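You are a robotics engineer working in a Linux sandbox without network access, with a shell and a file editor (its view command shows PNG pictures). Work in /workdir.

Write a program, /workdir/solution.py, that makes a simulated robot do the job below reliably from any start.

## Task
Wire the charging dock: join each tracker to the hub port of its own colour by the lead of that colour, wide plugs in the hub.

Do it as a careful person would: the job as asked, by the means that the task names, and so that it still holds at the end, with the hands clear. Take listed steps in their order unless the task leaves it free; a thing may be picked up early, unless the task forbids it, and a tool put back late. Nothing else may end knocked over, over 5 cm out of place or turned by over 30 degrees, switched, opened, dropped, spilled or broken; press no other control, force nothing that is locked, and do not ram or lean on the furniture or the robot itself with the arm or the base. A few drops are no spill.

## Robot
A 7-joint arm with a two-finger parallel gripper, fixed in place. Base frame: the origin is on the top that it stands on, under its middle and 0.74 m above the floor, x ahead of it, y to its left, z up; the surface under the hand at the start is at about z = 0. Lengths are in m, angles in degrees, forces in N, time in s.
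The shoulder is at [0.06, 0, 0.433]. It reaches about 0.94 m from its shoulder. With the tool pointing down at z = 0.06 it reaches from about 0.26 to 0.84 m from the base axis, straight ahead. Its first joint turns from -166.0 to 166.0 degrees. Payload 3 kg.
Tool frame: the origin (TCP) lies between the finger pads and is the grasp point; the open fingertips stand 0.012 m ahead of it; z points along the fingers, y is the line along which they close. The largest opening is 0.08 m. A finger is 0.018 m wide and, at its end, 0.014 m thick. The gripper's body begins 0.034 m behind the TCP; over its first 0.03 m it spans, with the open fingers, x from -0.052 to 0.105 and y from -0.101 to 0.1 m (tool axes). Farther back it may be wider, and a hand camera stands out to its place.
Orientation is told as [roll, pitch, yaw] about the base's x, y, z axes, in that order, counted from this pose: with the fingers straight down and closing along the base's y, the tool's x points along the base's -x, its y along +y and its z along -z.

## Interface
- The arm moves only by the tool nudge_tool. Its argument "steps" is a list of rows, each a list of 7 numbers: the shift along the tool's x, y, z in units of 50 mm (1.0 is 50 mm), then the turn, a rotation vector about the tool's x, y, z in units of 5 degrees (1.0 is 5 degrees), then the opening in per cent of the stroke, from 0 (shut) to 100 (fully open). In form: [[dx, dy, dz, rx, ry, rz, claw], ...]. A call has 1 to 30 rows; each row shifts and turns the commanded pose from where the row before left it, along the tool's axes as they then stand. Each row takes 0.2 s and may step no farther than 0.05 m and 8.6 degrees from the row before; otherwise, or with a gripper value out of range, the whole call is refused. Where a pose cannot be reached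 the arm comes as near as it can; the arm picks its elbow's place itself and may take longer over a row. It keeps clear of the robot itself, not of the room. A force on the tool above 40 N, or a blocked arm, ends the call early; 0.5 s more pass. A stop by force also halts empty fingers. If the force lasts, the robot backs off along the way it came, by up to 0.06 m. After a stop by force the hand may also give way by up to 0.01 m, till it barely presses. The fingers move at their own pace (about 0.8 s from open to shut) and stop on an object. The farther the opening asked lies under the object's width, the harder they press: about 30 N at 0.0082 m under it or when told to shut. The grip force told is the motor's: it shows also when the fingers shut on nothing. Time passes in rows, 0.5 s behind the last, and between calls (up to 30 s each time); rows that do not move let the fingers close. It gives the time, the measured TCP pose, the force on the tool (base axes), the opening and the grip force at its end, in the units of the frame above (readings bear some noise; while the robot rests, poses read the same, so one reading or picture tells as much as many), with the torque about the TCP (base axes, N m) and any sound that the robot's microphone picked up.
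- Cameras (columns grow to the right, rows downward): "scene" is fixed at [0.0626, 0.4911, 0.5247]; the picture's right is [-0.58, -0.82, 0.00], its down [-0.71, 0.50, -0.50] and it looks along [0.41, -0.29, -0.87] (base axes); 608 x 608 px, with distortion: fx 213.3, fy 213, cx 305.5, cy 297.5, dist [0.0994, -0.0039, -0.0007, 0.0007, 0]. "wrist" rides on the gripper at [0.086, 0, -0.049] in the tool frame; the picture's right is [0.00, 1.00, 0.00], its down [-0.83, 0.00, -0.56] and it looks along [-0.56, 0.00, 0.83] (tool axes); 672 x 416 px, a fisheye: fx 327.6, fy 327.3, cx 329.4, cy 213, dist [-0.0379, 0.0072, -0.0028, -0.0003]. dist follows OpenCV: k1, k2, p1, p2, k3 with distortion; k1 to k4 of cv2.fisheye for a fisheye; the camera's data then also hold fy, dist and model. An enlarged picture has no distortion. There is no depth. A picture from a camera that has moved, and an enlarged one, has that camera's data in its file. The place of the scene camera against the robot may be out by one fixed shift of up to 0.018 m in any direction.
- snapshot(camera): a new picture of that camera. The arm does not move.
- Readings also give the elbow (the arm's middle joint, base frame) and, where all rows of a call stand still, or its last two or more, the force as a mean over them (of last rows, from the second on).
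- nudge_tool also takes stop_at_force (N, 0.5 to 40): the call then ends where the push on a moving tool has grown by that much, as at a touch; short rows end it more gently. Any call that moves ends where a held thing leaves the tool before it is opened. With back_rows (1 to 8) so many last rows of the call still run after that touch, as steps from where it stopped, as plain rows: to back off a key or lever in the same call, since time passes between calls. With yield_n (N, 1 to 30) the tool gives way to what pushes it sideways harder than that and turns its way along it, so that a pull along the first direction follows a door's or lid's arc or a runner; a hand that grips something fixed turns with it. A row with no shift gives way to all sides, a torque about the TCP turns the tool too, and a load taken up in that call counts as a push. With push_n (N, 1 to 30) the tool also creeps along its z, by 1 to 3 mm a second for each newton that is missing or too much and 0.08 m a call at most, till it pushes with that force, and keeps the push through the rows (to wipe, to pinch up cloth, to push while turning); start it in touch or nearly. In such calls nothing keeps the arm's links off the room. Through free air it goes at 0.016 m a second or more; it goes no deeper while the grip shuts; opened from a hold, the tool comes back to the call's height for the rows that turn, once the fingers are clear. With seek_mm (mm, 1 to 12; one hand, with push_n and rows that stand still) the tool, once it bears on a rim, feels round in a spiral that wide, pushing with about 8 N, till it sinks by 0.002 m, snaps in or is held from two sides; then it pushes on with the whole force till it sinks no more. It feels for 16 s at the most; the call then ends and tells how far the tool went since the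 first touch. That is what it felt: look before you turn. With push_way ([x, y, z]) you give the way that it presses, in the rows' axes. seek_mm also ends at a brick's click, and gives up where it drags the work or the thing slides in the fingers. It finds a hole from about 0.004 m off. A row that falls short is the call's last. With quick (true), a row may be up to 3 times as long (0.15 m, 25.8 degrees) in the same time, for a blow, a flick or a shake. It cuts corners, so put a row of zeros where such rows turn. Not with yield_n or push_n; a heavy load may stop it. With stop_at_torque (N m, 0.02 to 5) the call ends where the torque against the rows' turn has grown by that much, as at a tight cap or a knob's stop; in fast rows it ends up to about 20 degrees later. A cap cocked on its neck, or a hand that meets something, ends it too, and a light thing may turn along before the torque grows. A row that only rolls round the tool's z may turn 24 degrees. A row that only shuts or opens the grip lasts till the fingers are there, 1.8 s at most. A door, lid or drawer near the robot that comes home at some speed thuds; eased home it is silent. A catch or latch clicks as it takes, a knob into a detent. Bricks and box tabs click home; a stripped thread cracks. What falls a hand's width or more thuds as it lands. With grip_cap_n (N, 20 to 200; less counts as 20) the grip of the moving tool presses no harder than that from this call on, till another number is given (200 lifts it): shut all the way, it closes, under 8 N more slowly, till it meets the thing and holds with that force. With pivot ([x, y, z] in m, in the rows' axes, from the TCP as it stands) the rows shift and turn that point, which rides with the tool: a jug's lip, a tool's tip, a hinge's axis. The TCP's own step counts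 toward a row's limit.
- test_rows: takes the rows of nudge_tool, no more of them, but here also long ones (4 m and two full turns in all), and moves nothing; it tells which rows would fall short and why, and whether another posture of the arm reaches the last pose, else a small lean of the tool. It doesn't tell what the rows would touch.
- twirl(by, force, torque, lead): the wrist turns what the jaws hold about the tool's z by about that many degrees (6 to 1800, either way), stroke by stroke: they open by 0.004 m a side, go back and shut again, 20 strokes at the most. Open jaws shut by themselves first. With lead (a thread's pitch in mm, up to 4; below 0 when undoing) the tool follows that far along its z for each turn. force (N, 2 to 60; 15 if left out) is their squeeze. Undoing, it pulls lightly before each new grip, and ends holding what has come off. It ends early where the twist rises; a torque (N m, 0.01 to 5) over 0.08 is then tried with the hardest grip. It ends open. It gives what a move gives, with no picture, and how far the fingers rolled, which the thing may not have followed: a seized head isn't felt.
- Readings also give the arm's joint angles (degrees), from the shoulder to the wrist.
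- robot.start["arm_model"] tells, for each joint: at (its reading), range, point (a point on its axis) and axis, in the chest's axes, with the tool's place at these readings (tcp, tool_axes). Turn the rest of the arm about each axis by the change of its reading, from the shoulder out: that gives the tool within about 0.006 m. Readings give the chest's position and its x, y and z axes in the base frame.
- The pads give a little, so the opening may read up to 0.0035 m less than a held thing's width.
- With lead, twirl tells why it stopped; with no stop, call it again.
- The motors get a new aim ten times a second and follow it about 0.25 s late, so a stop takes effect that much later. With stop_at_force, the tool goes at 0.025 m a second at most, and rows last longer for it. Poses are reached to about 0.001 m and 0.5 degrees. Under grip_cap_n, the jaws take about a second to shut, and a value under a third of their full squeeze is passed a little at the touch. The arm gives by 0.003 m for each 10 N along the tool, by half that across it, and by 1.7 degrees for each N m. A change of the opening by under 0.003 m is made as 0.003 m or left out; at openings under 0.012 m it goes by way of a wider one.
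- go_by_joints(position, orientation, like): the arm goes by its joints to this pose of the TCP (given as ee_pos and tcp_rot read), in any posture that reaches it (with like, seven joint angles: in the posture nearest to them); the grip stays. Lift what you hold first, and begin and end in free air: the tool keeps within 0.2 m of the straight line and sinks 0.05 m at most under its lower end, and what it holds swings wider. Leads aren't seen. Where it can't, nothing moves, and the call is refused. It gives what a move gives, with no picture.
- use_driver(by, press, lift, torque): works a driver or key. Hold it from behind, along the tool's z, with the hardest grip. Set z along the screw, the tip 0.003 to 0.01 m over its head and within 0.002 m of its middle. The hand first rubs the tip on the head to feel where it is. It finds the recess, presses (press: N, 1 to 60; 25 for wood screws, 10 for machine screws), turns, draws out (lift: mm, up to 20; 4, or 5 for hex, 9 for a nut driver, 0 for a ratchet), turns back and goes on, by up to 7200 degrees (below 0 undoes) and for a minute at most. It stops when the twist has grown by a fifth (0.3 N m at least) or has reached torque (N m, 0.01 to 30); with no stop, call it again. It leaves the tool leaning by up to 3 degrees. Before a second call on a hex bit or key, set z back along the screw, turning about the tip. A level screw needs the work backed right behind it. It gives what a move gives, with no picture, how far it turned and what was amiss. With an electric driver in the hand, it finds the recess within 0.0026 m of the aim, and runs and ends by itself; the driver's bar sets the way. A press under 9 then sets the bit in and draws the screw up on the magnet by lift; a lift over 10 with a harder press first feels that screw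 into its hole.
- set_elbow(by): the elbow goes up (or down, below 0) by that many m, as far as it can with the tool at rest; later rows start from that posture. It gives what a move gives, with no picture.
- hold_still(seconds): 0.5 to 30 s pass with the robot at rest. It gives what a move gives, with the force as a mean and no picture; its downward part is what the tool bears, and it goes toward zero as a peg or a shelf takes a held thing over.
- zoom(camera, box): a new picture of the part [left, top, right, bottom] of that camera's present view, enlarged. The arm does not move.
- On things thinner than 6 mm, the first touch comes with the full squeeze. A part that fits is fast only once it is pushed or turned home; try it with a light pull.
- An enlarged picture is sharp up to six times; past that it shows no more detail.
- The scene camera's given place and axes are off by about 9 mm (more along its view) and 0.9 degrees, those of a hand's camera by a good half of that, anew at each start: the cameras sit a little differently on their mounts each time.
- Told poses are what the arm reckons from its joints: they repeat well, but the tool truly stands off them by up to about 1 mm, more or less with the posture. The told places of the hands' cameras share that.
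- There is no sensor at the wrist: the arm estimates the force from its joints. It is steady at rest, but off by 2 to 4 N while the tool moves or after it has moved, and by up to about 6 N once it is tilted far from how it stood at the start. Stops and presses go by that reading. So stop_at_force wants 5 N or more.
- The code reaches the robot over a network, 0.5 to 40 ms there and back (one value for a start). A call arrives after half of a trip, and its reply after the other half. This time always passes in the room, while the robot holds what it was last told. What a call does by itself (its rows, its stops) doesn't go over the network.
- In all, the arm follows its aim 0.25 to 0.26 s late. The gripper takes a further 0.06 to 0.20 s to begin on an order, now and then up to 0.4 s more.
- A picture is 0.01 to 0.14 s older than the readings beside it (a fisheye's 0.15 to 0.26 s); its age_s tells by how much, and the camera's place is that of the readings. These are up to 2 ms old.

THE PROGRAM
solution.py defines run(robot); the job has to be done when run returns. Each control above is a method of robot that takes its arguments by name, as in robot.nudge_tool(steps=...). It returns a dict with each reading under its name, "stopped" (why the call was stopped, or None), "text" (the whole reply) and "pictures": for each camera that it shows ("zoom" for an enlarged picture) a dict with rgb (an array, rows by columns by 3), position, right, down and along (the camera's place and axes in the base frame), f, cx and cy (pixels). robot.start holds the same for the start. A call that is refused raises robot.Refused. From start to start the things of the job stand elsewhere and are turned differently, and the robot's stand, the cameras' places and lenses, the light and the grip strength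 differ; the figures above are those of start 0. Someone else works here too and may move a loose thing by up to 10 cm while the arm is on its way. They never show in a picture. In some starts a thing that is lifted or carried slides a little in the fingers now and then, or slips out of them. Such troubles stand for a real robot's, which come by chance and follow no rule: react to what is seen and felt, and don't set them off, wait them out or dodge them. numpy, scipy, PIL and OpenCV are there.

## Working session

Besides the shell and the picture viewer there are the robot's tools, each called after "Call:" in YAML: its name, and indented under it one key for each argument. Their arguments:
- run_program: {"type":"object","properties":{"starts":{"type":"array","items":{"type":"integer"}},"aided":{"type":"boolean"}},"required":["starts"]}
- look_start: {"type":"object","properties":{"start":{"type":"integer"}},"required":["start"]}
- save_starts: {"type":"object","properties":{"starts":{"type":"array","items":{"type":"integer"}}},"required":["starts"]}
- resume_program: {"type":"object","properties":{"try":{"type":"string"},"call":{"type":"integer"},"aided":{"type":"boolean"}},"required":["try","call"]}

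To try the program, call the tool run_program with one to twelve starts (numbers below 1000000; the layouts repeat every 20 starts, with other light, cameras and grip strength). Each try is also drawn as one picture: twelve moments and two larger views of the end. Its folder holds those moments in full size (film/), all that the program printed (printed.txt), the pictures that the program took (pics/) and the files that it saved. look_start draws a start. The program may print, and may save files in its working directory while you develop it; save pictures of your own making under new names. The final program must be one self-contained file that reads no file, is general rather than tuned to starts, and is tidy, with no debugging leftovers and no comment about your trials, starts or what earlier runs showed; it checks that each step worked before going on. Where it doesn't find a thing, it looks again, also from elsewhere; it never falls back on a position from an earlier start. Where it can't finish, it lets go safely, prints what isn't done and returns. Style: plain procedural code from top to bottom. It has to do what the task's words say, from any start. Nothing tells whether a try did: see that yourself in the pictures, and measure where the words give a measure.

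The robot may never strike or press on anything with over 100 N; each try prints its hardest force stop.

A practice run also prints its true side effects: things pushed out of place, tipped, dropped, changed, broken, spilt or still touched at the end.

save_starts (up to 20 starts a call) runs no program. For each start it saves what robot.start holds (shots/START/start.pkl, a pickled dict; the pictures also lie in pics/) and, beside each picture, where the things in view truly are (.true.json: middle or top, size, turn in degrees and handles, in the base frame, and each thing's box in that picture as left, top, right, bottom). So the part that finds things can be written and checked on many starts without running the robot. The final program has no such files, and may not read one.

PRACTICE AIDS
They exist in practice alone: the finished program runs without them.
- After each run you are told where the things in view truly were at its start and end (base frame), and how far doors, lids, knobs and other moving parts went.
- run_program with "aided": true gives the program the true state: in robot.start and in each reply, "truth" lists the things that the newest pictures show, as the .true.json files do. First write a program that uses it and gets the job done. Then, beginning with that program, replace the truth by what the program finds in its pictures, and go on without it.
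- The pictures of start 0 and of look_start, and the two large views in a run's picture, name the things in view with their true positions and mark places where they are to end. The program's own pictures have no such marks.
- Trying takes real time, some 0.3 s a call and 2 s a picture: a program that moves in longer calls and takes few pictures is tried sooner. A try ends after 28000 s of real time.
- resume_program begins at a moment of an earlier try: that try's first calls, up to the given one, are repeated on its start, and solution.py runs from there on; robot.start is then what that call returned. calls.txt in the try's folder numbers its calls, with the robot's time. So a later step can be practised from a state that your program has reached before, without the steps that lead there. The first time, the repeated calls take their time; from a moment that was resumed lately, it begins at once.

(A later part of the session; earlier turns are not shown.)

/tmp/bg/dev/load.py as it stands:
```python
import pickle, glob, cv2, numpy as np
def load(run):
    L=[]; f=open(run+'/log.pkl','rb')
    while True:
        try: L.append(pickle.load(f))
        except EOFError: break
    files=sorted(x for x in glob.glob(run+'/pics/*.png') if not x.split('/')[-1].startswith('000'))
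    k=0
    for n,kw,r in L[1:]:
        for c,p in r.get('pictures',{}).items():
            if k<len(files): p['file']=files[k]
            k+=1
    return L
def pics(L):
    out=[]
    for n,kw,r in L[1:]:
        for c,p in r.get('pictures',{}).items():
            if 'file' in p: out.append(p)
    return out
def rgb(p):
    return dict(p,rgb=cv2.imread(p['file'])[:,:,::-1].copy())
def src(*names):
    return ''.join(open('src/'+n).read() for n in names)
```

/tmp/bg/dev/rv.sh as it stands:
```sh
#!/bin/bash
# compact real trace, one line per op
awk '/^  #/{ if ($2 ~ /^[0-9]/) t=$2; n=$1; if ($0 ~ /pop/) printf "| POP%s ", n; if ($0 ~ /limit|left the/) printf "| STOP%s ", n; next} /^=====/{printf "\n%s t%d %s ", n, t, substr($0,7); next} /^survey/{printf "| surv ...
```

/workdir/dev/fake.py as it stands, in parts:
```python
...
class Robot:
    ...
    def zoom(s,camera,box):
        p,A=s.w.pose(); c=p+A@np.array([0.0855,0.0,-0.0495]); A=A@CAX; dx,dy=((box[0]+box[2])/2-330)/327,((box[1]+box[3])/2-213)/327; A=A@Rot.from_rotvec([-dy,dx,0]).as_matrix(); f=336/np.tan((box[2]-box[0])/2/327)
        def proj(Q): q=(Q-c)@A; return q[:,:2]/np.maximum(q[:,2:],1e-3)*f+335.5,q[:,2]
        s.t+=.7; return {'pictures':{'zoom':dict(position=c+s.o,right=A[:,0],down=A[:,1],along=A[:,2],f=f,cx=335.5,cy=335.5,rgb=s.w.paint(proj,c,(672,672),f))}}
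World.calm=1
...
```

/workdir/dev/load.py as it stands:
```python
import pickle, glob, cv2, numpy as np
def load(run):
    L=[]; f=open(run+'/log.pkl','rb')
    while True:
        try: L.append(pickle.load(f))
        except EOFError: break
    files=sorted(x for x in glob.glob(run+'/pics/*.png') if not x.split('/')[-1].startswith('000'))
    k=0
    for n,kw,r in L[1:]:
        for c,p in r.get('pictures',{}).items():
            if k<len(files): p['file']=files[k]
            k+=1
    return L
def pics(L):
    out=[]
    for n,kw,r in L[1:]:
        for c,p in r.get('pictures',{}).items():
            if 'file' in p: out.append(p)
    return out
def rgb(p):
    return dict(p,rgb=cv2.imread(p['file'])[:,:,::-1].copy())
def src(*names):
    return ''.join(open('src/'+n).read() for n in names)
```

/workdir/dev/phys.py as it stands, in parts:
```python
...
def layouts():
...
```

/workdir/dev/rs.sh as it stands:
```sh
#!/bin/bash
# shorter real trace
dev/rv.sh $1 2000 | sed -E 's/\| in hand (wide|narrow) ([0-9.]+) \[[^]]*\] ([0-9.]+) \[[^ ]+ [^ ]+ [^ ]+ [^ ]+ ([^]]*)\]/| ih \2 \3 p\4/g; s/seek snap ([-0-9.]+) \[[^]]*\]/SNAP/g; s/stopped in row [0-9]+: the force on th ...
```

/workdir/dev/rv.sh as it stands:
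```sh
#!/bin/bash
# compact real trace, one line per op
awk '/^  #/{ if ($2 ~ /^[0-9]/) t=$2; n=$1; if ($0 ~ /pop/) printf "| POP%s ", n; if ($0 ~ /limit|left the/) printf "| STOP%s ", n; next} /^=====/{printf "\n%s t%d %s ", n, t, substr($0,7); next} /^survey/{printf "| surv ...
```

```bash
cd /workdir; python3 - <<'E'
import pickle,numpy as np
L=pickle.load(open('dev/layouts.pkl','rb'))
for n in range(20):
    hx,fy,pl=L[n]; o='%2d'%n
    for c in ('white','blue','green','yellow','red'):
        o+=' |'+c[0]
        for k in ('narrow','wide'):
            x,y,h=pl[c,k]; o+=' (%4d %3d %3d)'%(x*1000,y*1000,(np.degrees(h)+270)%360-180)
    print(o)
E
python3 dev/sec.py runs/022_* runs/019_* 2>/dev/null | awk '$2!="red" && $2!="yellow"' | head -50; cat dev/sec.py
```

```text
 0 |w (-295  52   5) (-235  56   5) |b (-180 111  -8) (-133 107  -7) |g ( -70  65  14) ( -11  74  17) |y (  88  50 -27) ( 141  22 -27) |r ( 188 117 -22) ( 243  92 -22)
 1 |w (-277  57  -3) (-218  52  -3) |b (-168 131 -25) (-120  63 -21) |g ( -72  84  15) ( -14  99  16) |y (  51  81   6) ( 110  86   6) |r ( 173  61  -7) ( 232  51  -7)
 2 |w (-289 102   2) (-229 103   2) |b (-192  84   1) (-132  84   1) |g ( -73  92 -35) ( -25  57 -35) |y ( 106  47  -9) ( 165  37  -9) |r (  75 167   0) ( 135 166   0)
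 3 |w (-305  80  16) (-247  97  16) |b (-192 104 -18) (-136  84 -18) |g ( -81  45   2) ( -21  45   2) |y (  32  20   4) (  92  22   4) |r ( 148  96 -29) ( 201  64 -29)
 4 |w (-299  45 -19) (-243  24 -19) |b (-161  45   4) (-100  48   4) |g ( -83 113 -20) ( -28 101 -25) |y (  32  43   8) (  92  50  12) |r ( 147  80 -17) ( 203  62 -17)
 5 |w (-299  67  28) (-246  93  28) |b (-196  51   7) (-136  57   7) |g ( -78  72   0) ( -18  72   0) |y (  36 140 -38) (  83 103 -31) |r ( 153  54   1) ( 212  57   4)
 6 |w (-319  51  31) (-267  80  31) |b (-170  65 -10) (-111  55 -10) |g ( -61  46 -13) ( -12  24 -10) |y (  44  27  25) (  93  66  29) |r ( 191  25  35) ( 240  60  35)
 7 |w (-230  42 -15) (-172  25 -15) |b (-160  91  17) (-101 108  17) |g ( -52  78  -1) (   7  76  -1) |y (  48  57  -1) ( 108  54   2) |r ( 151  29  33) ( 195  72  28)
 8 |w (-285  43  21) (-228  62  21) |b (-177 125 -17) (-120 107 -17) |g (  36  39   3) (  96  41   3) |y ( -37 122  -5) (  21 116  -5) |r (  84 143  10) ( 143 151  10)
 9 |w (-292  37  33) (-241  68  33) |b (-117  56 -20) ( -63  26 -26) |g ( -49  93   8) (   5 107   6) |y (  54 101 -11) ( 113  88 -11) |r ( 157  95  -5) ( 217  88  -5)
10 |w (-303  85  13) (-244  97  13) |b ( -90  98  -9) ( -31  88  -9) |g (   8  36 -11) (  67  23 -11) |y (  32 118 -11) (  92 104 -11) |r ( 147 108 -32) ( 196  75 -32)
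11 |w (-309  40  13) (-250  52  13) |b (-172  45  26) (-117  71  26) |g (  33  47   2) (  93  48   2) |y ( -30 143  16) (  28 159  16) |r ( 182  92   4) ( 242  95   4)
12 |w (-271 138  17) (-213 154  17) |b (-182  44  -2) (-122  41  -2) |g ( -19  29  -4) (  39  24  -4) |y (  66  97 -18) ( 121  79 -14) |r ( 180  56  17) ( 232  89  18)
13 |w (-264 133 -26) (-211 104 -26) |b (-158  85   5) ( -99  91   9) |g (  13  41  16) (  71  56  16) |y ( -27 169 -24) (  25 137 -24) |r (  77 132  16) ( 134 149  16)
14 |w (-296  92  36) (-247 127  36) |b (-163  69 -11) (-104  55 -11) |g ( -69  81   0) (  -9  80   0) |y (  93  41  -5) ( 154  34  -5) |r ( 135 128  -2) ( 194 124  -2)
15 |w (-279 132 -26) (-225 104 -26) |b (-152  47   5) ( -92  52   5) |g ( -40  50 -11) (  18  37 -13) |y (  81  20  14) ( 140  35  16) |r ( 184  62  13) ( 242  73  13)
16 |w (-321  71  21) (-265  91  21) |b (-148  33 -12) ( -90  20 -12) |g ( -53  24  -1) (   6  22  -1) |y (  76  38 -10) ( 135  26 -10) |r ( 169 104   1) ( 228 104   1)
17 |w (-295  66 -19) (-239  44 -19) |b (-167  61   0) (-106  59   0) |g ( -59  33  10) (   0  42  10) |y (  61 120 -10) ( 113  90  -8) |r ( 167  99  27) ( 219 129  29)
18 |w (-284 121 -14) (-227 104  -6) |b (-168 115   4) (-122 108   1) |g ( -63  86  23) (  -8 108  25) |y (  73  65 -28) ( 125  36 -28) |r (  69 159   3) ( 129 160   3)
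19 |w (-273  96  30) (-221 126  30) |b (-169  80  14) (-109  94  14) |g (  25  62  21) (  79  90  18) |y ( -30 145   8) (  31 153  10) |r ( 148 112  34) ( 197 144  34)
import sys,re,glob; sys.path.insert(0,'dev')
from load import *
U={'wide':dict(green=-58,red=-29,yellow=0,white=29,blue=58),'narrow':dict(green=-262,white=-190,blue=-118,red=118,yellow=190)}
out=[]
for run in sys.argv[1:]:
    try: L=load(run)
    except Exception: continue
    if not L[0][2].get('truth'): continue
    ops=[]; n=0; o=None
    for l in open(run+'/trace.txt'):
        m=re.match(r'\s+#(\d+)',l)
        if m: n=int(m[1])
        if l.startswith('calibration'): o=np.array([float(x) for x in re.findall(r'\[(.*?)\]',l)[1].split()][:2]+[0])
        if l.startswith('====='): w=l.split(); ops.append([n,w[1],w[2],'proud' in l,'True' in l,False])
        if l.startswith('seat') and ops and l.split()[1:3]==ops[-1][1:3]: ops[-1][5]=True
    if o is None: continue
    o=np.round((o-[0,21,0])/25)*25+[0,21,0]
    def at(n,c,k):
        for i in range(n,-1,-1):
            for t in L[i][2].get('truth',[]) or []:
                if t['name']==f'{k} {c} plug': return np.r_[np.array(t['centre'])*1000-o,t['yaw']%360-180,t['tilt']].round().astype(int)
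    for c in ('red','yellow'):
        mine=[p for p in ops if p[1]==c and not p[3]]
        i=next((i for i,p in enumerate(mine) if p[5]),None)
        if i is None: continue
        k=mine[i][2]; m='wide' if k=='narrow' else 'narrow'; rest=[p for p in mine[i+1:] if p[2]==m]
        if not rest: continue
        a,b,b2=at(mine[i][0],c,k),at(mine[i][0],c,m),at(rest[0][0],c,m)
        cnt=next((j+1 for j,p in enumerate(rest) if p[5]),99)
        other=[p for p in ops if p[1] in('red','yellow') and p[1]!=c and p[5] and p[0]<mine[i][0]]
        gap=(b[0]-U[k][c])*(1 if k=='narrow' else -1)
        out.append((k,gap,f'{run[5:8]}_{run.split("start")[1]:4} {c:6} {k:6} pre {i} other {len(other)} from {a[[0,1,3]]} mate {b[[0,1,3]]} gap {gap} -> {b2} edge {int(rest[0][4])} ops {cnt}'))
for r in sorted(out): print(r[2])
```

View /workdir/runs/022_start114/film.png

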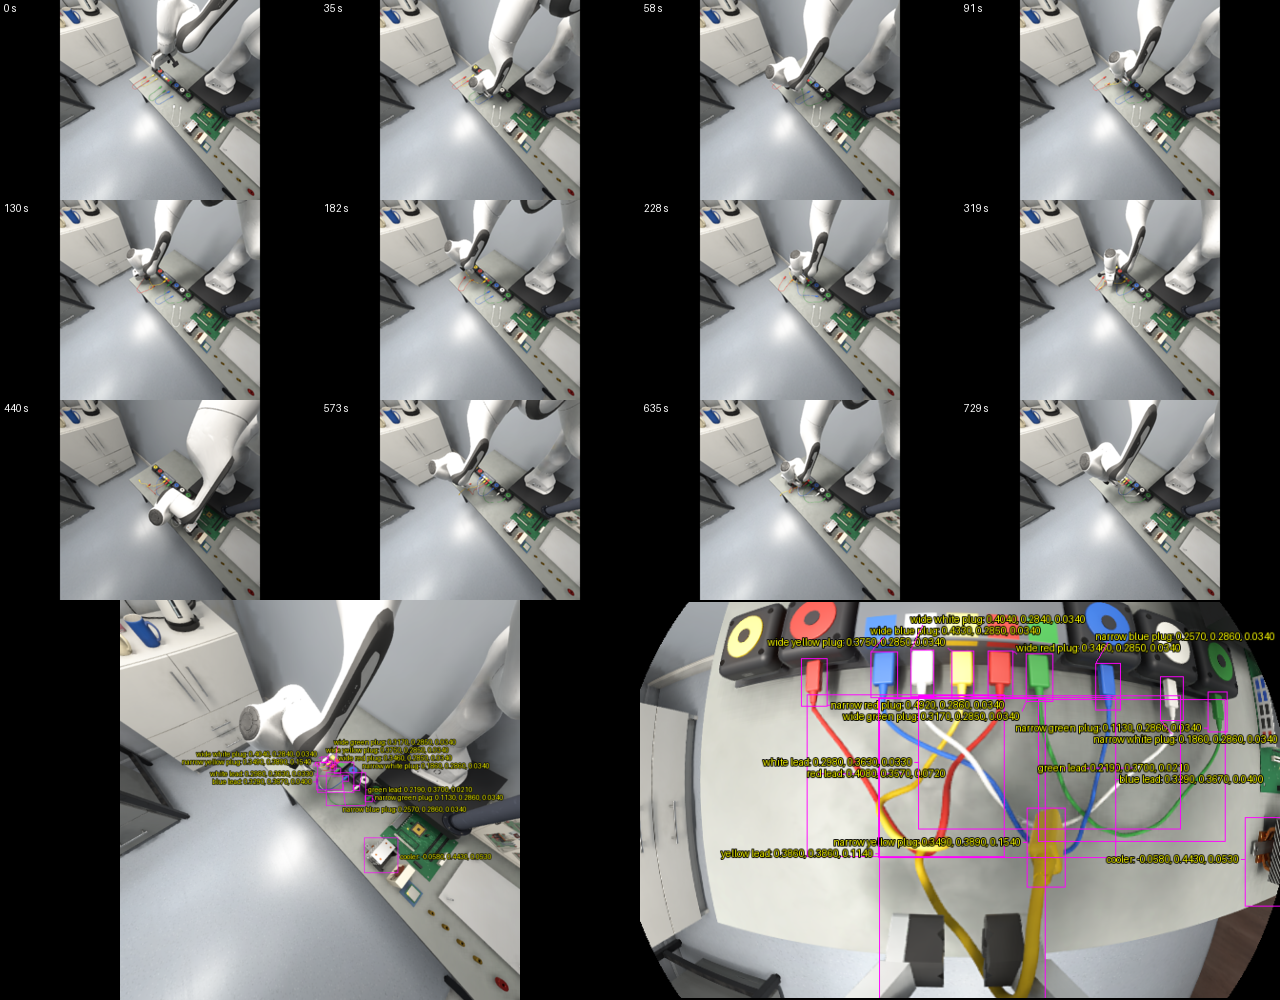

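```bash
cd /workdir; dev/rs.sh runs/022_start114 300 | cut -c1-300
```

```text
#22 t29 green narrow 0.97 [-69.4 80.9] -1 -0.41 | grip body at 0 tilt 25 open 18 price 0.05 | ih 0.89 0.9 p-10.9 | press False True 0.0114 [1.7, 13.8, -4.4] | short 2.4 | press True True 0.0042 [-2.0, 29.1, -1.6] | s 0.71 -2. -17.4 
#41 t56 green wide 0.93 [-29.6 78.1] 59 0.31 | grip body at 0 tilt 14 roll -8 open 22 price 0.24 | ih 0.89 0.89 p-6.6 | press True True 0.015 [0.9, 12.6, -6.1] | s 0.9 -1.1 7.6 
#56 t79 yellow wide 0.91 [153.9 37.2] -5 0.45 | grip body at 0 tilt 14 open 22 price 0.00 | ih 0.88 0.88 p4.6 | press False True 0.015 [0.8, 15.5, -3.5] | short 3.6 | press True True 0.0044 [-1.5, 29.7, -1.3] | s 0.6 0.3 -27.5 
#76 t108 yellow narrow 0.75 [78.8 36.] 4 True -0.3 | grip any at 0 tilt 7 open 15 price 3.07 | put down [145. 100.] 34 
#87 t125 yellow narrow 0.41 [124.5 107.5] 65 True 0.31 | grip rolling at -1 tilt 2 roll -16 open 13 price 0.50 | take failed 1.8 0.0046 
#96 t143 yellow narrow 0.0 [172.3 71.7] 70 0.0 | grip cord at -128 tilt 7 turn -4 open 12 out [-53. 28.] price 4.10 | arch 0.93 [0. -0. 1.] | put down [190. 60.] 52 
#113 t171 yellow narrow 0.76 [164. 90.6] 65 -0.25 | grip body at 0 tilt 25 turn -10 open 22 price 0.21 | ih 0.52 0.92 p-95.9 | seek 2.3 [0.0013, -0.0027, 0.0023] | press False True 0.0116 [2.1, 10.2, -4.7] | short 2.8 | press True True 0.0055 [1.2, 23.3, -0.4] | s 0.52 1.4 40.2 
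#133 t207 blue wide 0.96 [-105.1 56.5] -11 0.44 | grip body at 0 tilt 14 open 22 price 0.00 | ih 0.87 0.87 p8.1 | press False True 0.015 [0.2, 16.9, -4.0] | short 4.8 | press True True 0.005 [-0.6, 26.6, -1.2] | s 0.75 -0.5 6.7 
#155 t238 blue narrow 0.92 [-193.1 30.4] -53 -0.31 | grip body at 0 tilt 14 roll 11 open 18 price 0.33 | ih 0.77 0.84 p-120.4 | press False True 0.0111 [-0.4, 16.8, -3.1] | short 3.4 | ih 0.86 0.85 p-25.1 | SNAP | s 0.54 -1.4 10.4 
#174 t271 red narrow 0.65 [110.8 81.7] 6 -0.21 | grip any at 20 tilt 7 turn -14 open 24 price 3.64 | put down [130. 170.] 0 | POP#180 | s 0.0 -1.8 23.8 | s 0.59 -0.4 -0.6 | s 0.78 -0.9 -5.2 | s 0.86 -0.6 -6.9 | s 0.63 1. -98.4 | s 0.73 -1.6 -7.9 | s 0.0 -1.8 23.8 
#193 t298 red narrow 0.46 [119.1 154.5] -8 -0.07 | grip collar at -23 tilt 7 open 12 run-in -2 out [5. 38.] price 0.50 | take failed 3.5 0.0 
#202 t310 yellow narrow 0.7 [100.6 245.] 166 True -0.15 | grip cord at -108 tilt 7 turn -27 open 12 out [-5. -60.] price 5.22 refused 2 | arch 0.94 [0. -0. 3.] | take failed 0.2 0.0 
#212 t329 red narrow 0.78 [141.6 146.7] 103 -0.41 | grip body at -3 tilt 25 open 18 run-in 34 out [-32. -7.] price 2.07 | take failed 0.1 0.0015 
#221 t345 red narrow 0.75 [141.9 146.4] 102 -0.4 | grip body at -3 tilt 14 turn 10 open 22 run-in 24 out [-33. -7.] price 3.21 | put down [70. 145.] -17 
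#234 t370 red narrow 0.66 [75.2 168.6] 41 -0.18 | grip body at -3 tilt 25 open 18 run-in 34 out [-20. 23.] price 3.17 | put down [115. 100.] 0 
#247 t391 red narrow 0.71 [133.6 115.4] 36 True -0.55 | grip any at 10 tilt 7 open 15 price 3.41 | put down [70. 145.] -34 
#260 t410 red wide 0.94 [205.7 92.6] 5 0.44 | grip collar at -23 tilt 7 open 12 run-in -2 price 0.50 | STOP#263 | ih 0.9 0.9 p-9. | ih 0.63 0.66 p42.6 | press True True 0.0043 [1.2, 28.0, -3.5] | s 0.64 -1.3 7. 
#277 t437 white wide 0.8 [-246.6 126.7] 35 0.29 | grip collar at -23 tilt 7 open 12 run-in -2 price 0.50 | ih 0.97 0.87 p-82.5 | ih 0.81 0.87 p-250.5 | press True True 0.0041 [0.5, 31.8, -3.0] | s 0.98 -0.7 -1.4 
#296 t466 white narrow 0.79 [-222.6 81.3] -69 -0.34 | grip cord at -36 tilt 7 turn 4 open 12 out [56. 22.] price 3.91 | arch 0.89 [0. 0. 1.] | put down [-170. 60.] -52 
#311 t490 white narrow 0.78 [-164.6 54.3] -66 -0.2 | grip body at 0 tilt 14 roll 11 open 18 price 0.33 | ih 0.99 0.96 p-176.3 | press False True 0.0112 [-1.6, 17.4, -1.9] | short 3.2 | press True False 0.0047 [-1.1, 0.7, -0.5] | s 0.97 -1.3 -38.2 
#329 t518 red narrow 0.7 [90.5 146.7] 15 -0.3 | grip body at 0 tilt 14 open 18 price 0.33 | put down [100. 100.] 17 
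#340 t535 red narrow 0.69 [98.6 105.6] 8 -0.41 | grip body at 0 tilt 14 open 18 price 0.01 | put down [70. 170.] 17 
#351 t553 red narrow 0.78 [72.8 171.] 20 -0.34 | grip body at 0 tilt 25 turn -10 open 22 price 0.28 | put down [85. 120.] 17 
#362 t569 red narrow 0.83 [89.1 135.8] -17 -0.33 | grip body at 0 tilt 7 open 18 price 0.19 | put down [130. 120.] 34 
#373 t588 red narrow 0.74 [129.4 122.3] 12 True -0.22 | grip rolling at -1 tilt 2 roll -16 open 13 price 2.13 | ih 0.46 0.55 p-335.6 | put down [100. 100.] 17 | survey 
#393 t621 red narrow 0.78 [109.4 105.7] 0 -0.31 | grip body at 0 tilt 14 open 18 price 0.27 | put down [70. 100.] 17 
#404 t638 red narrow 0.76 [70.2 89.3] 8 True -0.28 | grip any at 10 tilt 7 open 15 price 3.46 | put down [85. 145.] 17 
#415 t655 red narrow 0.77 [87.8 144.1] 12 True -0.17 | grip rolling at -1 tilt 2 roll 16 open 13 price 1.11 | ih 0.6 0.75 p-18.9 | press True 0.0114 [1.2, 8.9, -0.1] | short 0.5 | press True True 0.0045 [1.2, 25.6, -1.0] | s 0.6 0.1 -2.7 | s 0.64 0.5 -24. | s 0.6 -0.6 -6.1 | s 0.78 -1.2 1.9 | s 0.86
#441 t695 yellow narrow 0.0 [49.7 266.9] -162 0.0 | grip cord at -100 tilt 20 turn 18 open 18 out [18. -57.] price 5.51 refused 3 | arch 0.92 [-0. -2. 7.] | put down [145. 80.] 52 | Not done: these plugs are not in their ports: narrow yellow 
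```

```bash
cd /workdir; dev/rs.sh runs/022_start116 300 | cut -c1-260; cat dev/mont.py; cat dev/tr.py
```

```text
#22 t27 green narrow 0.98 [-54.1 23.9] -1 -0.48 | grip body at 0 tilt 25 open 18 out [0. 1.] price 0.05 | ih 0.88 0.93 p-38.6 | press False True 0.0116 [-3.4, 13.0, -5.4] | short 2.6 | press True True 0.004 [-3.5, 28.4, 0.7] | s 0.79 -2. -12.6 
#44 t57 green wide 0.99 [-35.2 38.] 51 0.3 | grip body at 0 tilt 14 roll -11 open 22 price 0.33 | ih 0.68 0.81 p-105.5 | SNAP | s 0.92 -1.3 -1.9 
#58 t84 yellow wide 0.95 [135.1 28.] -10 0.48 | grip body at 0 tilt 14 open 22 price 0.00 | ih 0.88 0.88 p13. | press False True 0.015 [-2.0, 16.5, -2.5] | short 4.7 | press True True 0.004 [-3.3, 28.8, 0.9] | s 0.81 -0.7 9.5 
#78 t113 yellow narrow 0.9 [70.5 37.2] 42 -0.38 | grip body at 0 tilt 14 roll -11 open 18 price 0.33 | ih 0.74 0.79 p-33.5 | press False True 0.0112 [-0.6, 15.4, -2.8] | short 4.7 | ih 0.87 0.84 p-50.6 | SNAP | s 0.6 1.3 -26.1 
#98 t152 blue wide 0.98 [-89.6 19.7] -12 0.34 | grip any at -24 tilt 30 open 12 out [0. 7.] price 3.66 | put down [-35. 120.] 17 
#110 t170 blue wide 0.73 [-26.8 125.9] 47 0.18 | grip body at 0 tilt 14 open 22 price 0.00 | take failed 0.7 0.0168 
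#118 t183 blue wide 0.72 [-26.9 125.8] 47 0.18 | grip collar at -23 tilt 7 open 12 run-in -2 price 0.57 | ih 0.5 0.71 p-384.9 | ih 0.19 0.55 p-248.2 | put down [10. 145.] 34 
#133 t206 blue wide 0.77 [11.2 144.3] 35 0.2 | grip body at 0 tilt 25 turn 10 open 26 price 0.23 | take failed -0.0 0.0184 
#141 t219 blue wide 0.8 [12.7 144.3] 44 0.21 | grip collar at -23 tilt 7 open 22 run-in 12 price 1.10 | ih 0.39 0.78 p-307.3 | ih 0.17 0.51 p-268.6 | put down [55. 170.] 52 
#155 t241 blue wide 0.77 [55.8 170.3] 52 0.2 | grip body at 0 tilt 14 open 22 price 0.01 | take failed -0.0 0.0176 
#163 t255 blue narrow 0.89 [-143.5 17.5] -20 -0.38 | grip body at 0 tilt 25 turn 10 roll 4 open 22 out [0. 6.] price 0.29 | ih 0.85 0.91 p-55.1 | press False True 0.0116 [-3.7, 15.5, -6.5] | short 3.1 | press True True 0.0048 [-4.1, 31.1, 2.7] | s 0.66 -1.5 -6
#183 t283 red narrow 0.95 [169. 104.1] 2 -0.47 | grip body at 0 tilt 14 open 18 price 0.00 | ih 0.86 0.84 p-76.6 | press True True 0.0114 [-3.6, 9.7, 0.5] | s 0.71 -0.1 -0.1 
#198 t303 red wide 0.97 [226.9 100.8] 33 0.33 | grip collar at -23 tilt 7 open 12 run-in -2 price 0.50 | ih 0.86 0.86 p-59.9 | press True True 0.0036 [-3.4, 25.6, -1.3] | s 0.78 -1.8 5.2 
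#215 t331 white wide 0.79 [-264.4 91.5] 21 0.36 | grip collar at -23 tilt 7 open 12 run-in -2 out [-3. 7.] price 0.56 | ih 1.01 1.02 p26.6 | ih 0.78 0.85 p-314.2 | press True True 0.0044 [-0.3, 26.4, -2.5] | s 0.95 -0.9 -1.4 
#235 t362 white narrow 0.8 [-227.5 105.9] -66 -0.23 | grip body at -3 tilt 14 turn 10 open 22 run-in 13 price 4.91 | take failed 3.2 
#241 t373 white narrow 0.78 [-225.8 109.2] -69 -0.32 | grip cord at -28 tilt 7 open 12 out [57. 19.] price 4.93 | arch 0.95 [-0. -0. 5.] | put down [-170. 80.] -52 
#256 t399 white narrow 0.9 [-168.7 80.7] -51 -0.28 | grip body at 0 tilt 14 roll 4 open 18 price 0.15 | ih 0.84 1.09 p-277.5 | put down [-140. 60.] -17 
#269 t418 white narrow 0.87 [-139.4 59.1] -28 -0.37 | grip body at -3 tilt 25 turn 10 roll 8 open 22 run-in 34 price 1.22 | ih 0.91 1.07 p-188.1 | press False True 0.0116 [-3.2, 22.4, -1.8] | short 6.1 | ih 0.9 0.92 p-107.5 | SNAP | s 0.98 -1.1 6.3 
#289 t454 blue wide 0.0 [66.5 164.] 47 0.0 | grip cord at -15 tilt 7 turn 9 open 12 out [-45. 40.] price 3.68 | arch 0.96 [-7. -6. 23.] | put down [-20. 145.] 17 
#304 t477 blue wide 0.77 [-26.8 159.1] 20 0.25 | grip collar at -23 tilt 7 open 22 run-in 36 price 1.18 | ih 0.41 0.8 p-394.5 | put down [10. 170.] 34 
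#319 t501 blue wide 0.8 [11.9 171.6] 36 0.22 | grip collar at -23 tilt 7 open 22 run-in 36 price 1.04 | take failed -0.0 0.0172 
#328 t516 blue wide 0.8 [12.7 171.8] 37 0.3 | grip collar at -23 tilt 7 open 12 run-in -2 price 2.83 | ih 0.4 0.74 p-328.4 | put down [-20. 145.] 17 
#342 t535 blue wide 0.79 [-19.6 144.7] 15 0.21 | grip collar at -23 tilt 7 open 22 run-in 12 price 0.99 | ih 0.39 0.8 p-372.5 | put down [10. 170.] 34 
#357 t557 blue wide 0.8 [11.9 170.5] 35 0.21 | grip collar at -24 tilt 7 turn 8 open 15 run-in -2 price 0.79 | ih 0.44 0.75 p-317.7 | put down [-20. 145.] 17 
#371 t578 blue wide 0.79 [-17.8 146.1] 23 0.22 | grip collar at -23 tilt 7 open 22 run-in 24 price 0.90 | ih 0.44 0.82 p-458.9 | put down [10. 170.] 34 
#386 t603 blue wide 0.79 [13.5 169.4] 40 0.22 | grip collar at -24 tilt 7 turn 8 open 25 run-in 12 price 1.30 | ih 0.4 0.84 p-443.4 | put down [-20. 145.] 17 
#400 t624 blue wide 0.78 [-19.2 142.8] 15 0.41 | grip collar at -23 tilt 7 open 12 run-in -2 price 1.07 | ih 0.38 0.83 p-380.5 | put down [10. 170.] 34 
#415 t648 blue wide 0.8 [12.1 170.6] 39 0.22 | grip collar at -23 tilt 7 open 12 run-in -2 price 0.59 | ih 0.4 0.77 p-320. | put down [-20. 145.] 17 
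#429 t669 blue wide 0.78 [-18.6 144.6] 17 0.21 | grip collar at -24 tilt 7 turn 8 open 25 run-in 24 price 1.79 | ih 0.38 0.79 p-429.7 | put down [10. 170.] 34 | STOP#440 
#444 t693 blue wide 0.76 [23.9 177.8] 37 0.17 | grip collar at -24 tilt 7 turn -8 open 25 run-in 36 price 1.66 | ih 0.44 0.81 p-392. | put down [-5. 145.] 17 | Not done: these plugs are not in their ports: wide blue 

import sys; sys.path.insert(0,'dev')
from load import *
run=sys.argv[1]; L=load(run)
ims=[]
for a in sys.argv[2:]:
    n=int(a)
    while not any('file' in p for p in L[n][2].get('pictures',{}).values()) or L[n][0] not in('zoom','snapshot'): n+=1
    p=list(L[n][2]['pictures'].values())[0]
    im=cv2.imread(p['file']); s=600/im.shape[0]; im=cv2.resize(im,(600,600),interpolation=cv2.INTER_AREA)
    cv2.putText(im,'#%d'%n,(5,22),0,0.8,(0,0,255),2); ims.append(im)
c=min(3,len(ims))
while len(ims)%c: ims.append(0*ims[0])
cv2.imwrite('/tmp/m.png',np.vstack([np.hstack(ims[i:i+c]) for i in range(0,len(ims),c)]))
import sys,re; sys.path.insert(0,'dev')
from load import *
np.set_printoptions(suppress=True,linewidth=200)
# tr.py RUN first last name...: the calls in the dock's frame with the true places of these plugs (gw, rn, ...)
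run=sys.argv[1]; L=load(run); C=dict(r='red',y='yellow',g='green',b='blue',w='white'); K=dict(w='wide',n='narrow')
for l in open(run+'/trace.txt'):
    if l.startswith('calibration'): o=np.array([float(x) for x in re.findall(r'\[(.*?)\]',l)[1].split()][:2]+[0])
o=np.round((o-[0,21,0])/25)*25+[0,21,0]
for i in range(int(sys.argv[2]),int(sys.argv[3])+1):
    f,kw,r=L[i]
    if 'ee_pos' not in r: continue
    s=''
    for a in sys.argv[4:]:
        for t in r.get('truth',[]):
            if t['name']==f'{K[a[1]]} {C[a[0]]} plug': s+=' %s %s %d %d'%(a,(np.array(t['centre'])*1000-o).round().astype(int),t['yaw']%360-180,t['tilt'])
    print('#%d t%.0f'%(i,r['t']),(np.array(r['ee_pos'])*1000-o).round(1),np.round(r['tcp_rot']).astype(int),'F',np.round(r.get('mean force',r['force'])).astype(int),'w%.1f'%(r['gripper_width']*1000),s,r.get('heard',''),(r['stopped'] or '')[11:60])
```

```bash
cd /workdir; cat > dev/first.py <<'E'
import sys; sys.path.insert(0,'dev')
from load import *
import re
ims=[]
for run in sys.argv[1:]:
    L=load(run)
    ns=[]
    n=0
    for l in open(run+'/trace.txt'):
        m=re.match(r'\s+#(\d+) zoom',l)
        if m: ns.append(int(m[1]))
        if l.startswith('survey'): break
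    # survey picture with the largest x
    n=max(ns[-3:],key=lambda n:list(L[n][2]['pictures'].values())[0]['position'][0])
    p=list(L[n][2]['pictures'].values())[0]
    im=cv2.imread(p['file']); im=cv2.resize(im,(640,640),interpolation=cv2.INTER_AREA)
    cv2.putText(im,run[5:],(5,22),0,0.8,(0,0,255),2); ims.append(im)
c=min(3,len(ims))
while len(ims)%c: ims.append(0*ims[0])
cv2.imwrite('/tmp/m.png',np.vstack([np.hstack(ims[i:i+c]) for i in range(0,len(ims),c)]))
E
python3 dev/first.py runs/022_start100 runs/022_start102 runs/022_start114 runs/022_start118 runs/022_start115 runs/022_start116
```

```text
(no output)
```

View /tmp/m.png

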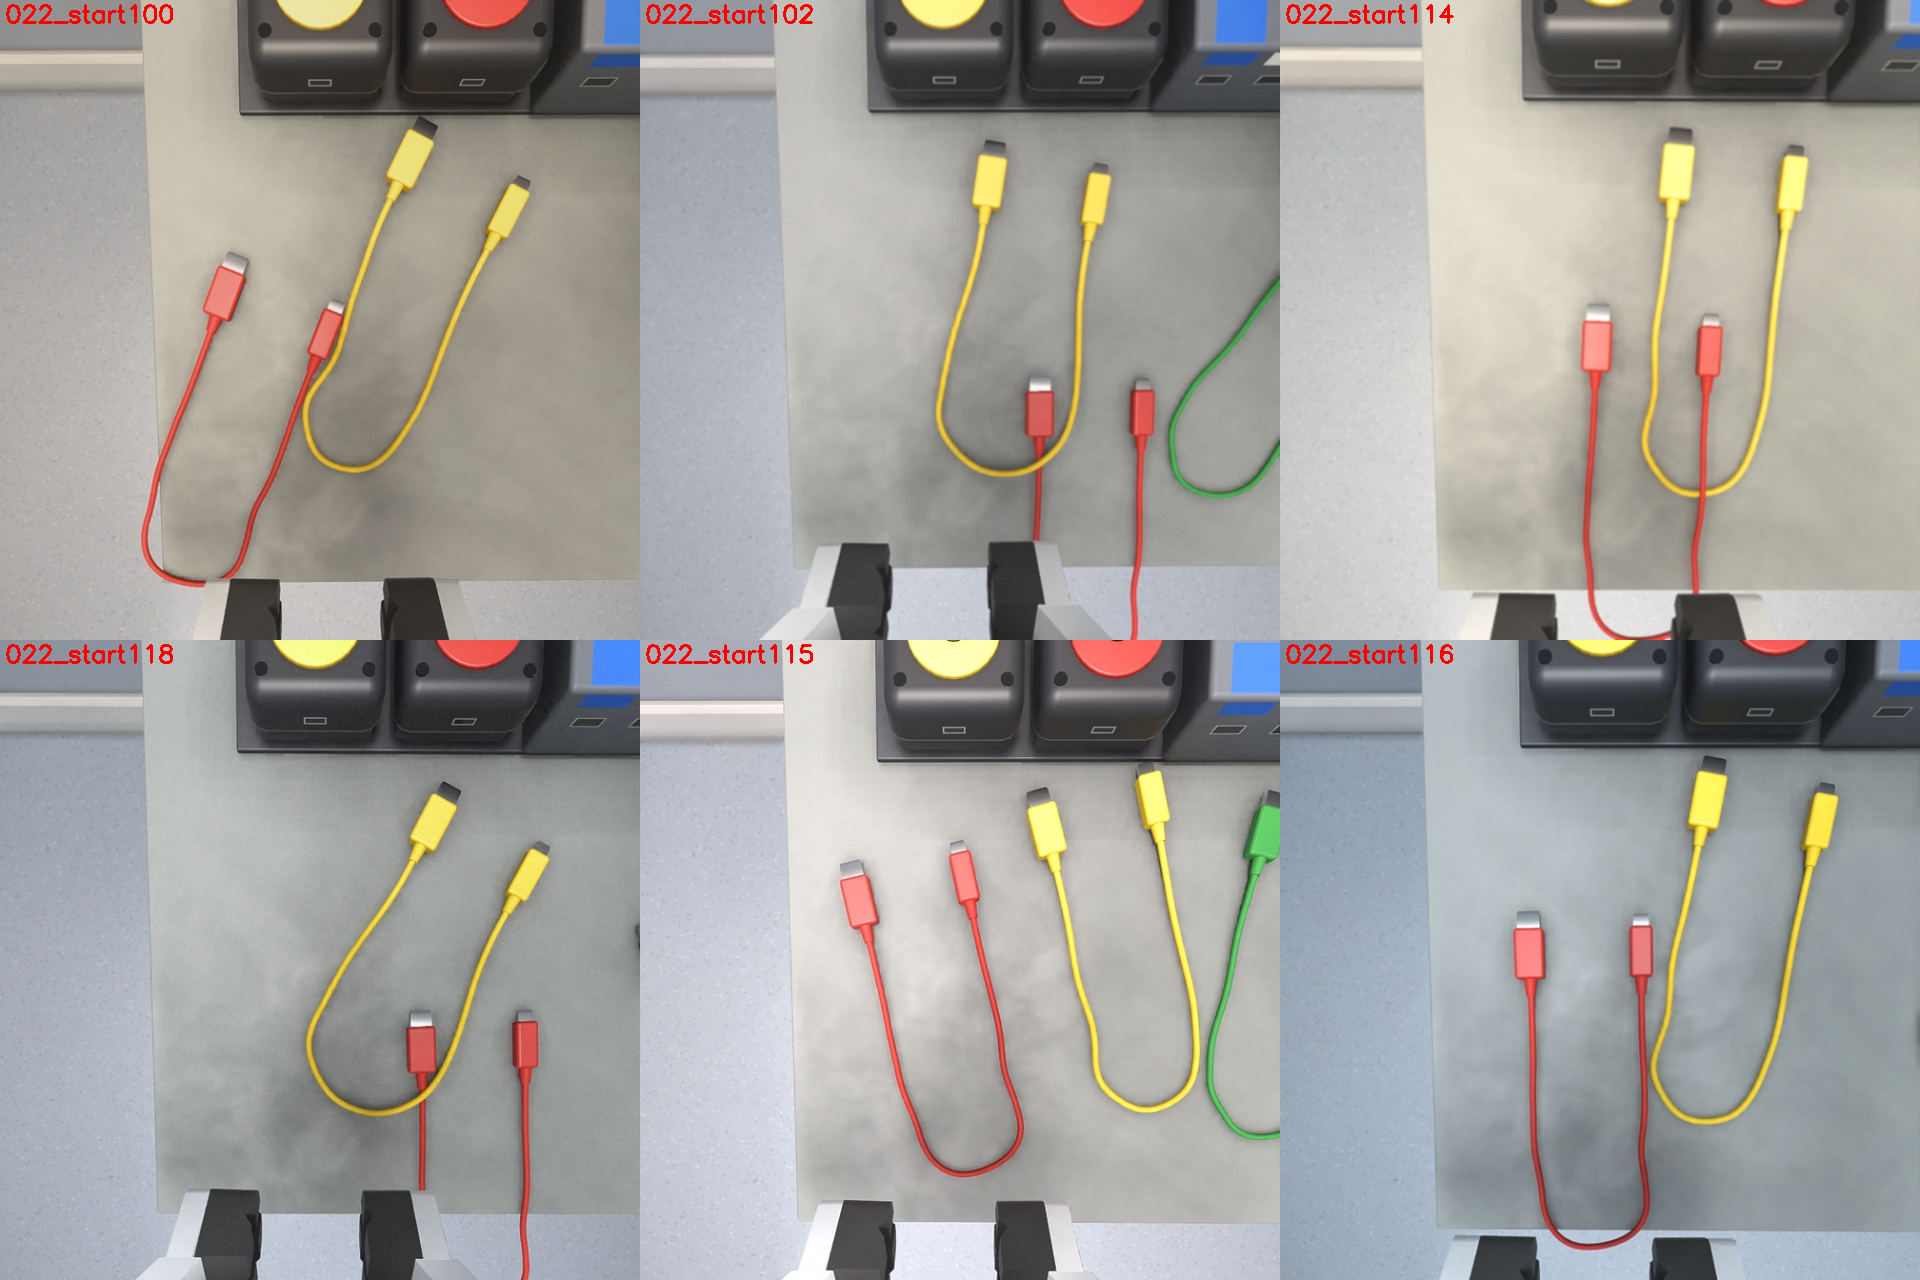

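```bash
cd /workdir; ls runs | tr '\n' ' '; sed -i 's/n=max(ns\[-3:\],key=lambda n:\(.*\))$/n=sorted(ns[-3:],key=lambda n:\1)[int(os.environ.get("K",2))]/; s/^import re/import re,os/' dev/first.py; K=1 python3 dev/first.py runs/019_start88 runs/019_start91 runs/019_start93 runs/019_start79 runs/*_start50 runs/*_start65 2>&1 | tail -3
```

```text
002_start1 003_start1 004_start1 005_start3 005_start8 006_start7 007_start2 008_start1 009_start1 010_start0 010_start13 010_start18 010_start5 010_start8 010_start9 011_start0 011_start4 011_start5 012_start0 012_start4 012_start5 013_start21 013_start28 013_start32 014_start41 014_start43 014_start46 015_start44 015_start47 015_start50 016_start44 017_start44 018_start62 018_start63 018_start65 018_start68 018_start73 018_start79 019_start82 019_start83 019_start88 019_start91 019_start93 019_start98 020_start82 021_start82 022_start100 022_start102 022_start107 022_start109 022_start114 022_start115 022_start116 022_start117 022_start118     L=[]; f=open(run+'/log.pkl','rb')
            ~~~~^^^^^^^^^^^^^^^^^^^^^
FileNotFoundError: [Errno 2] No such file or directory: 'runs/019_start79/log.pkl'
```

```bash
cd /workdir; K=1 python3 dev/first.py runs/019_start88 runs/019_start91 runs/019_start93 runs/018_start79 runs/015_start50 runs/018_start65 2>&1 | tail -3
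```

```text
(no output)
```

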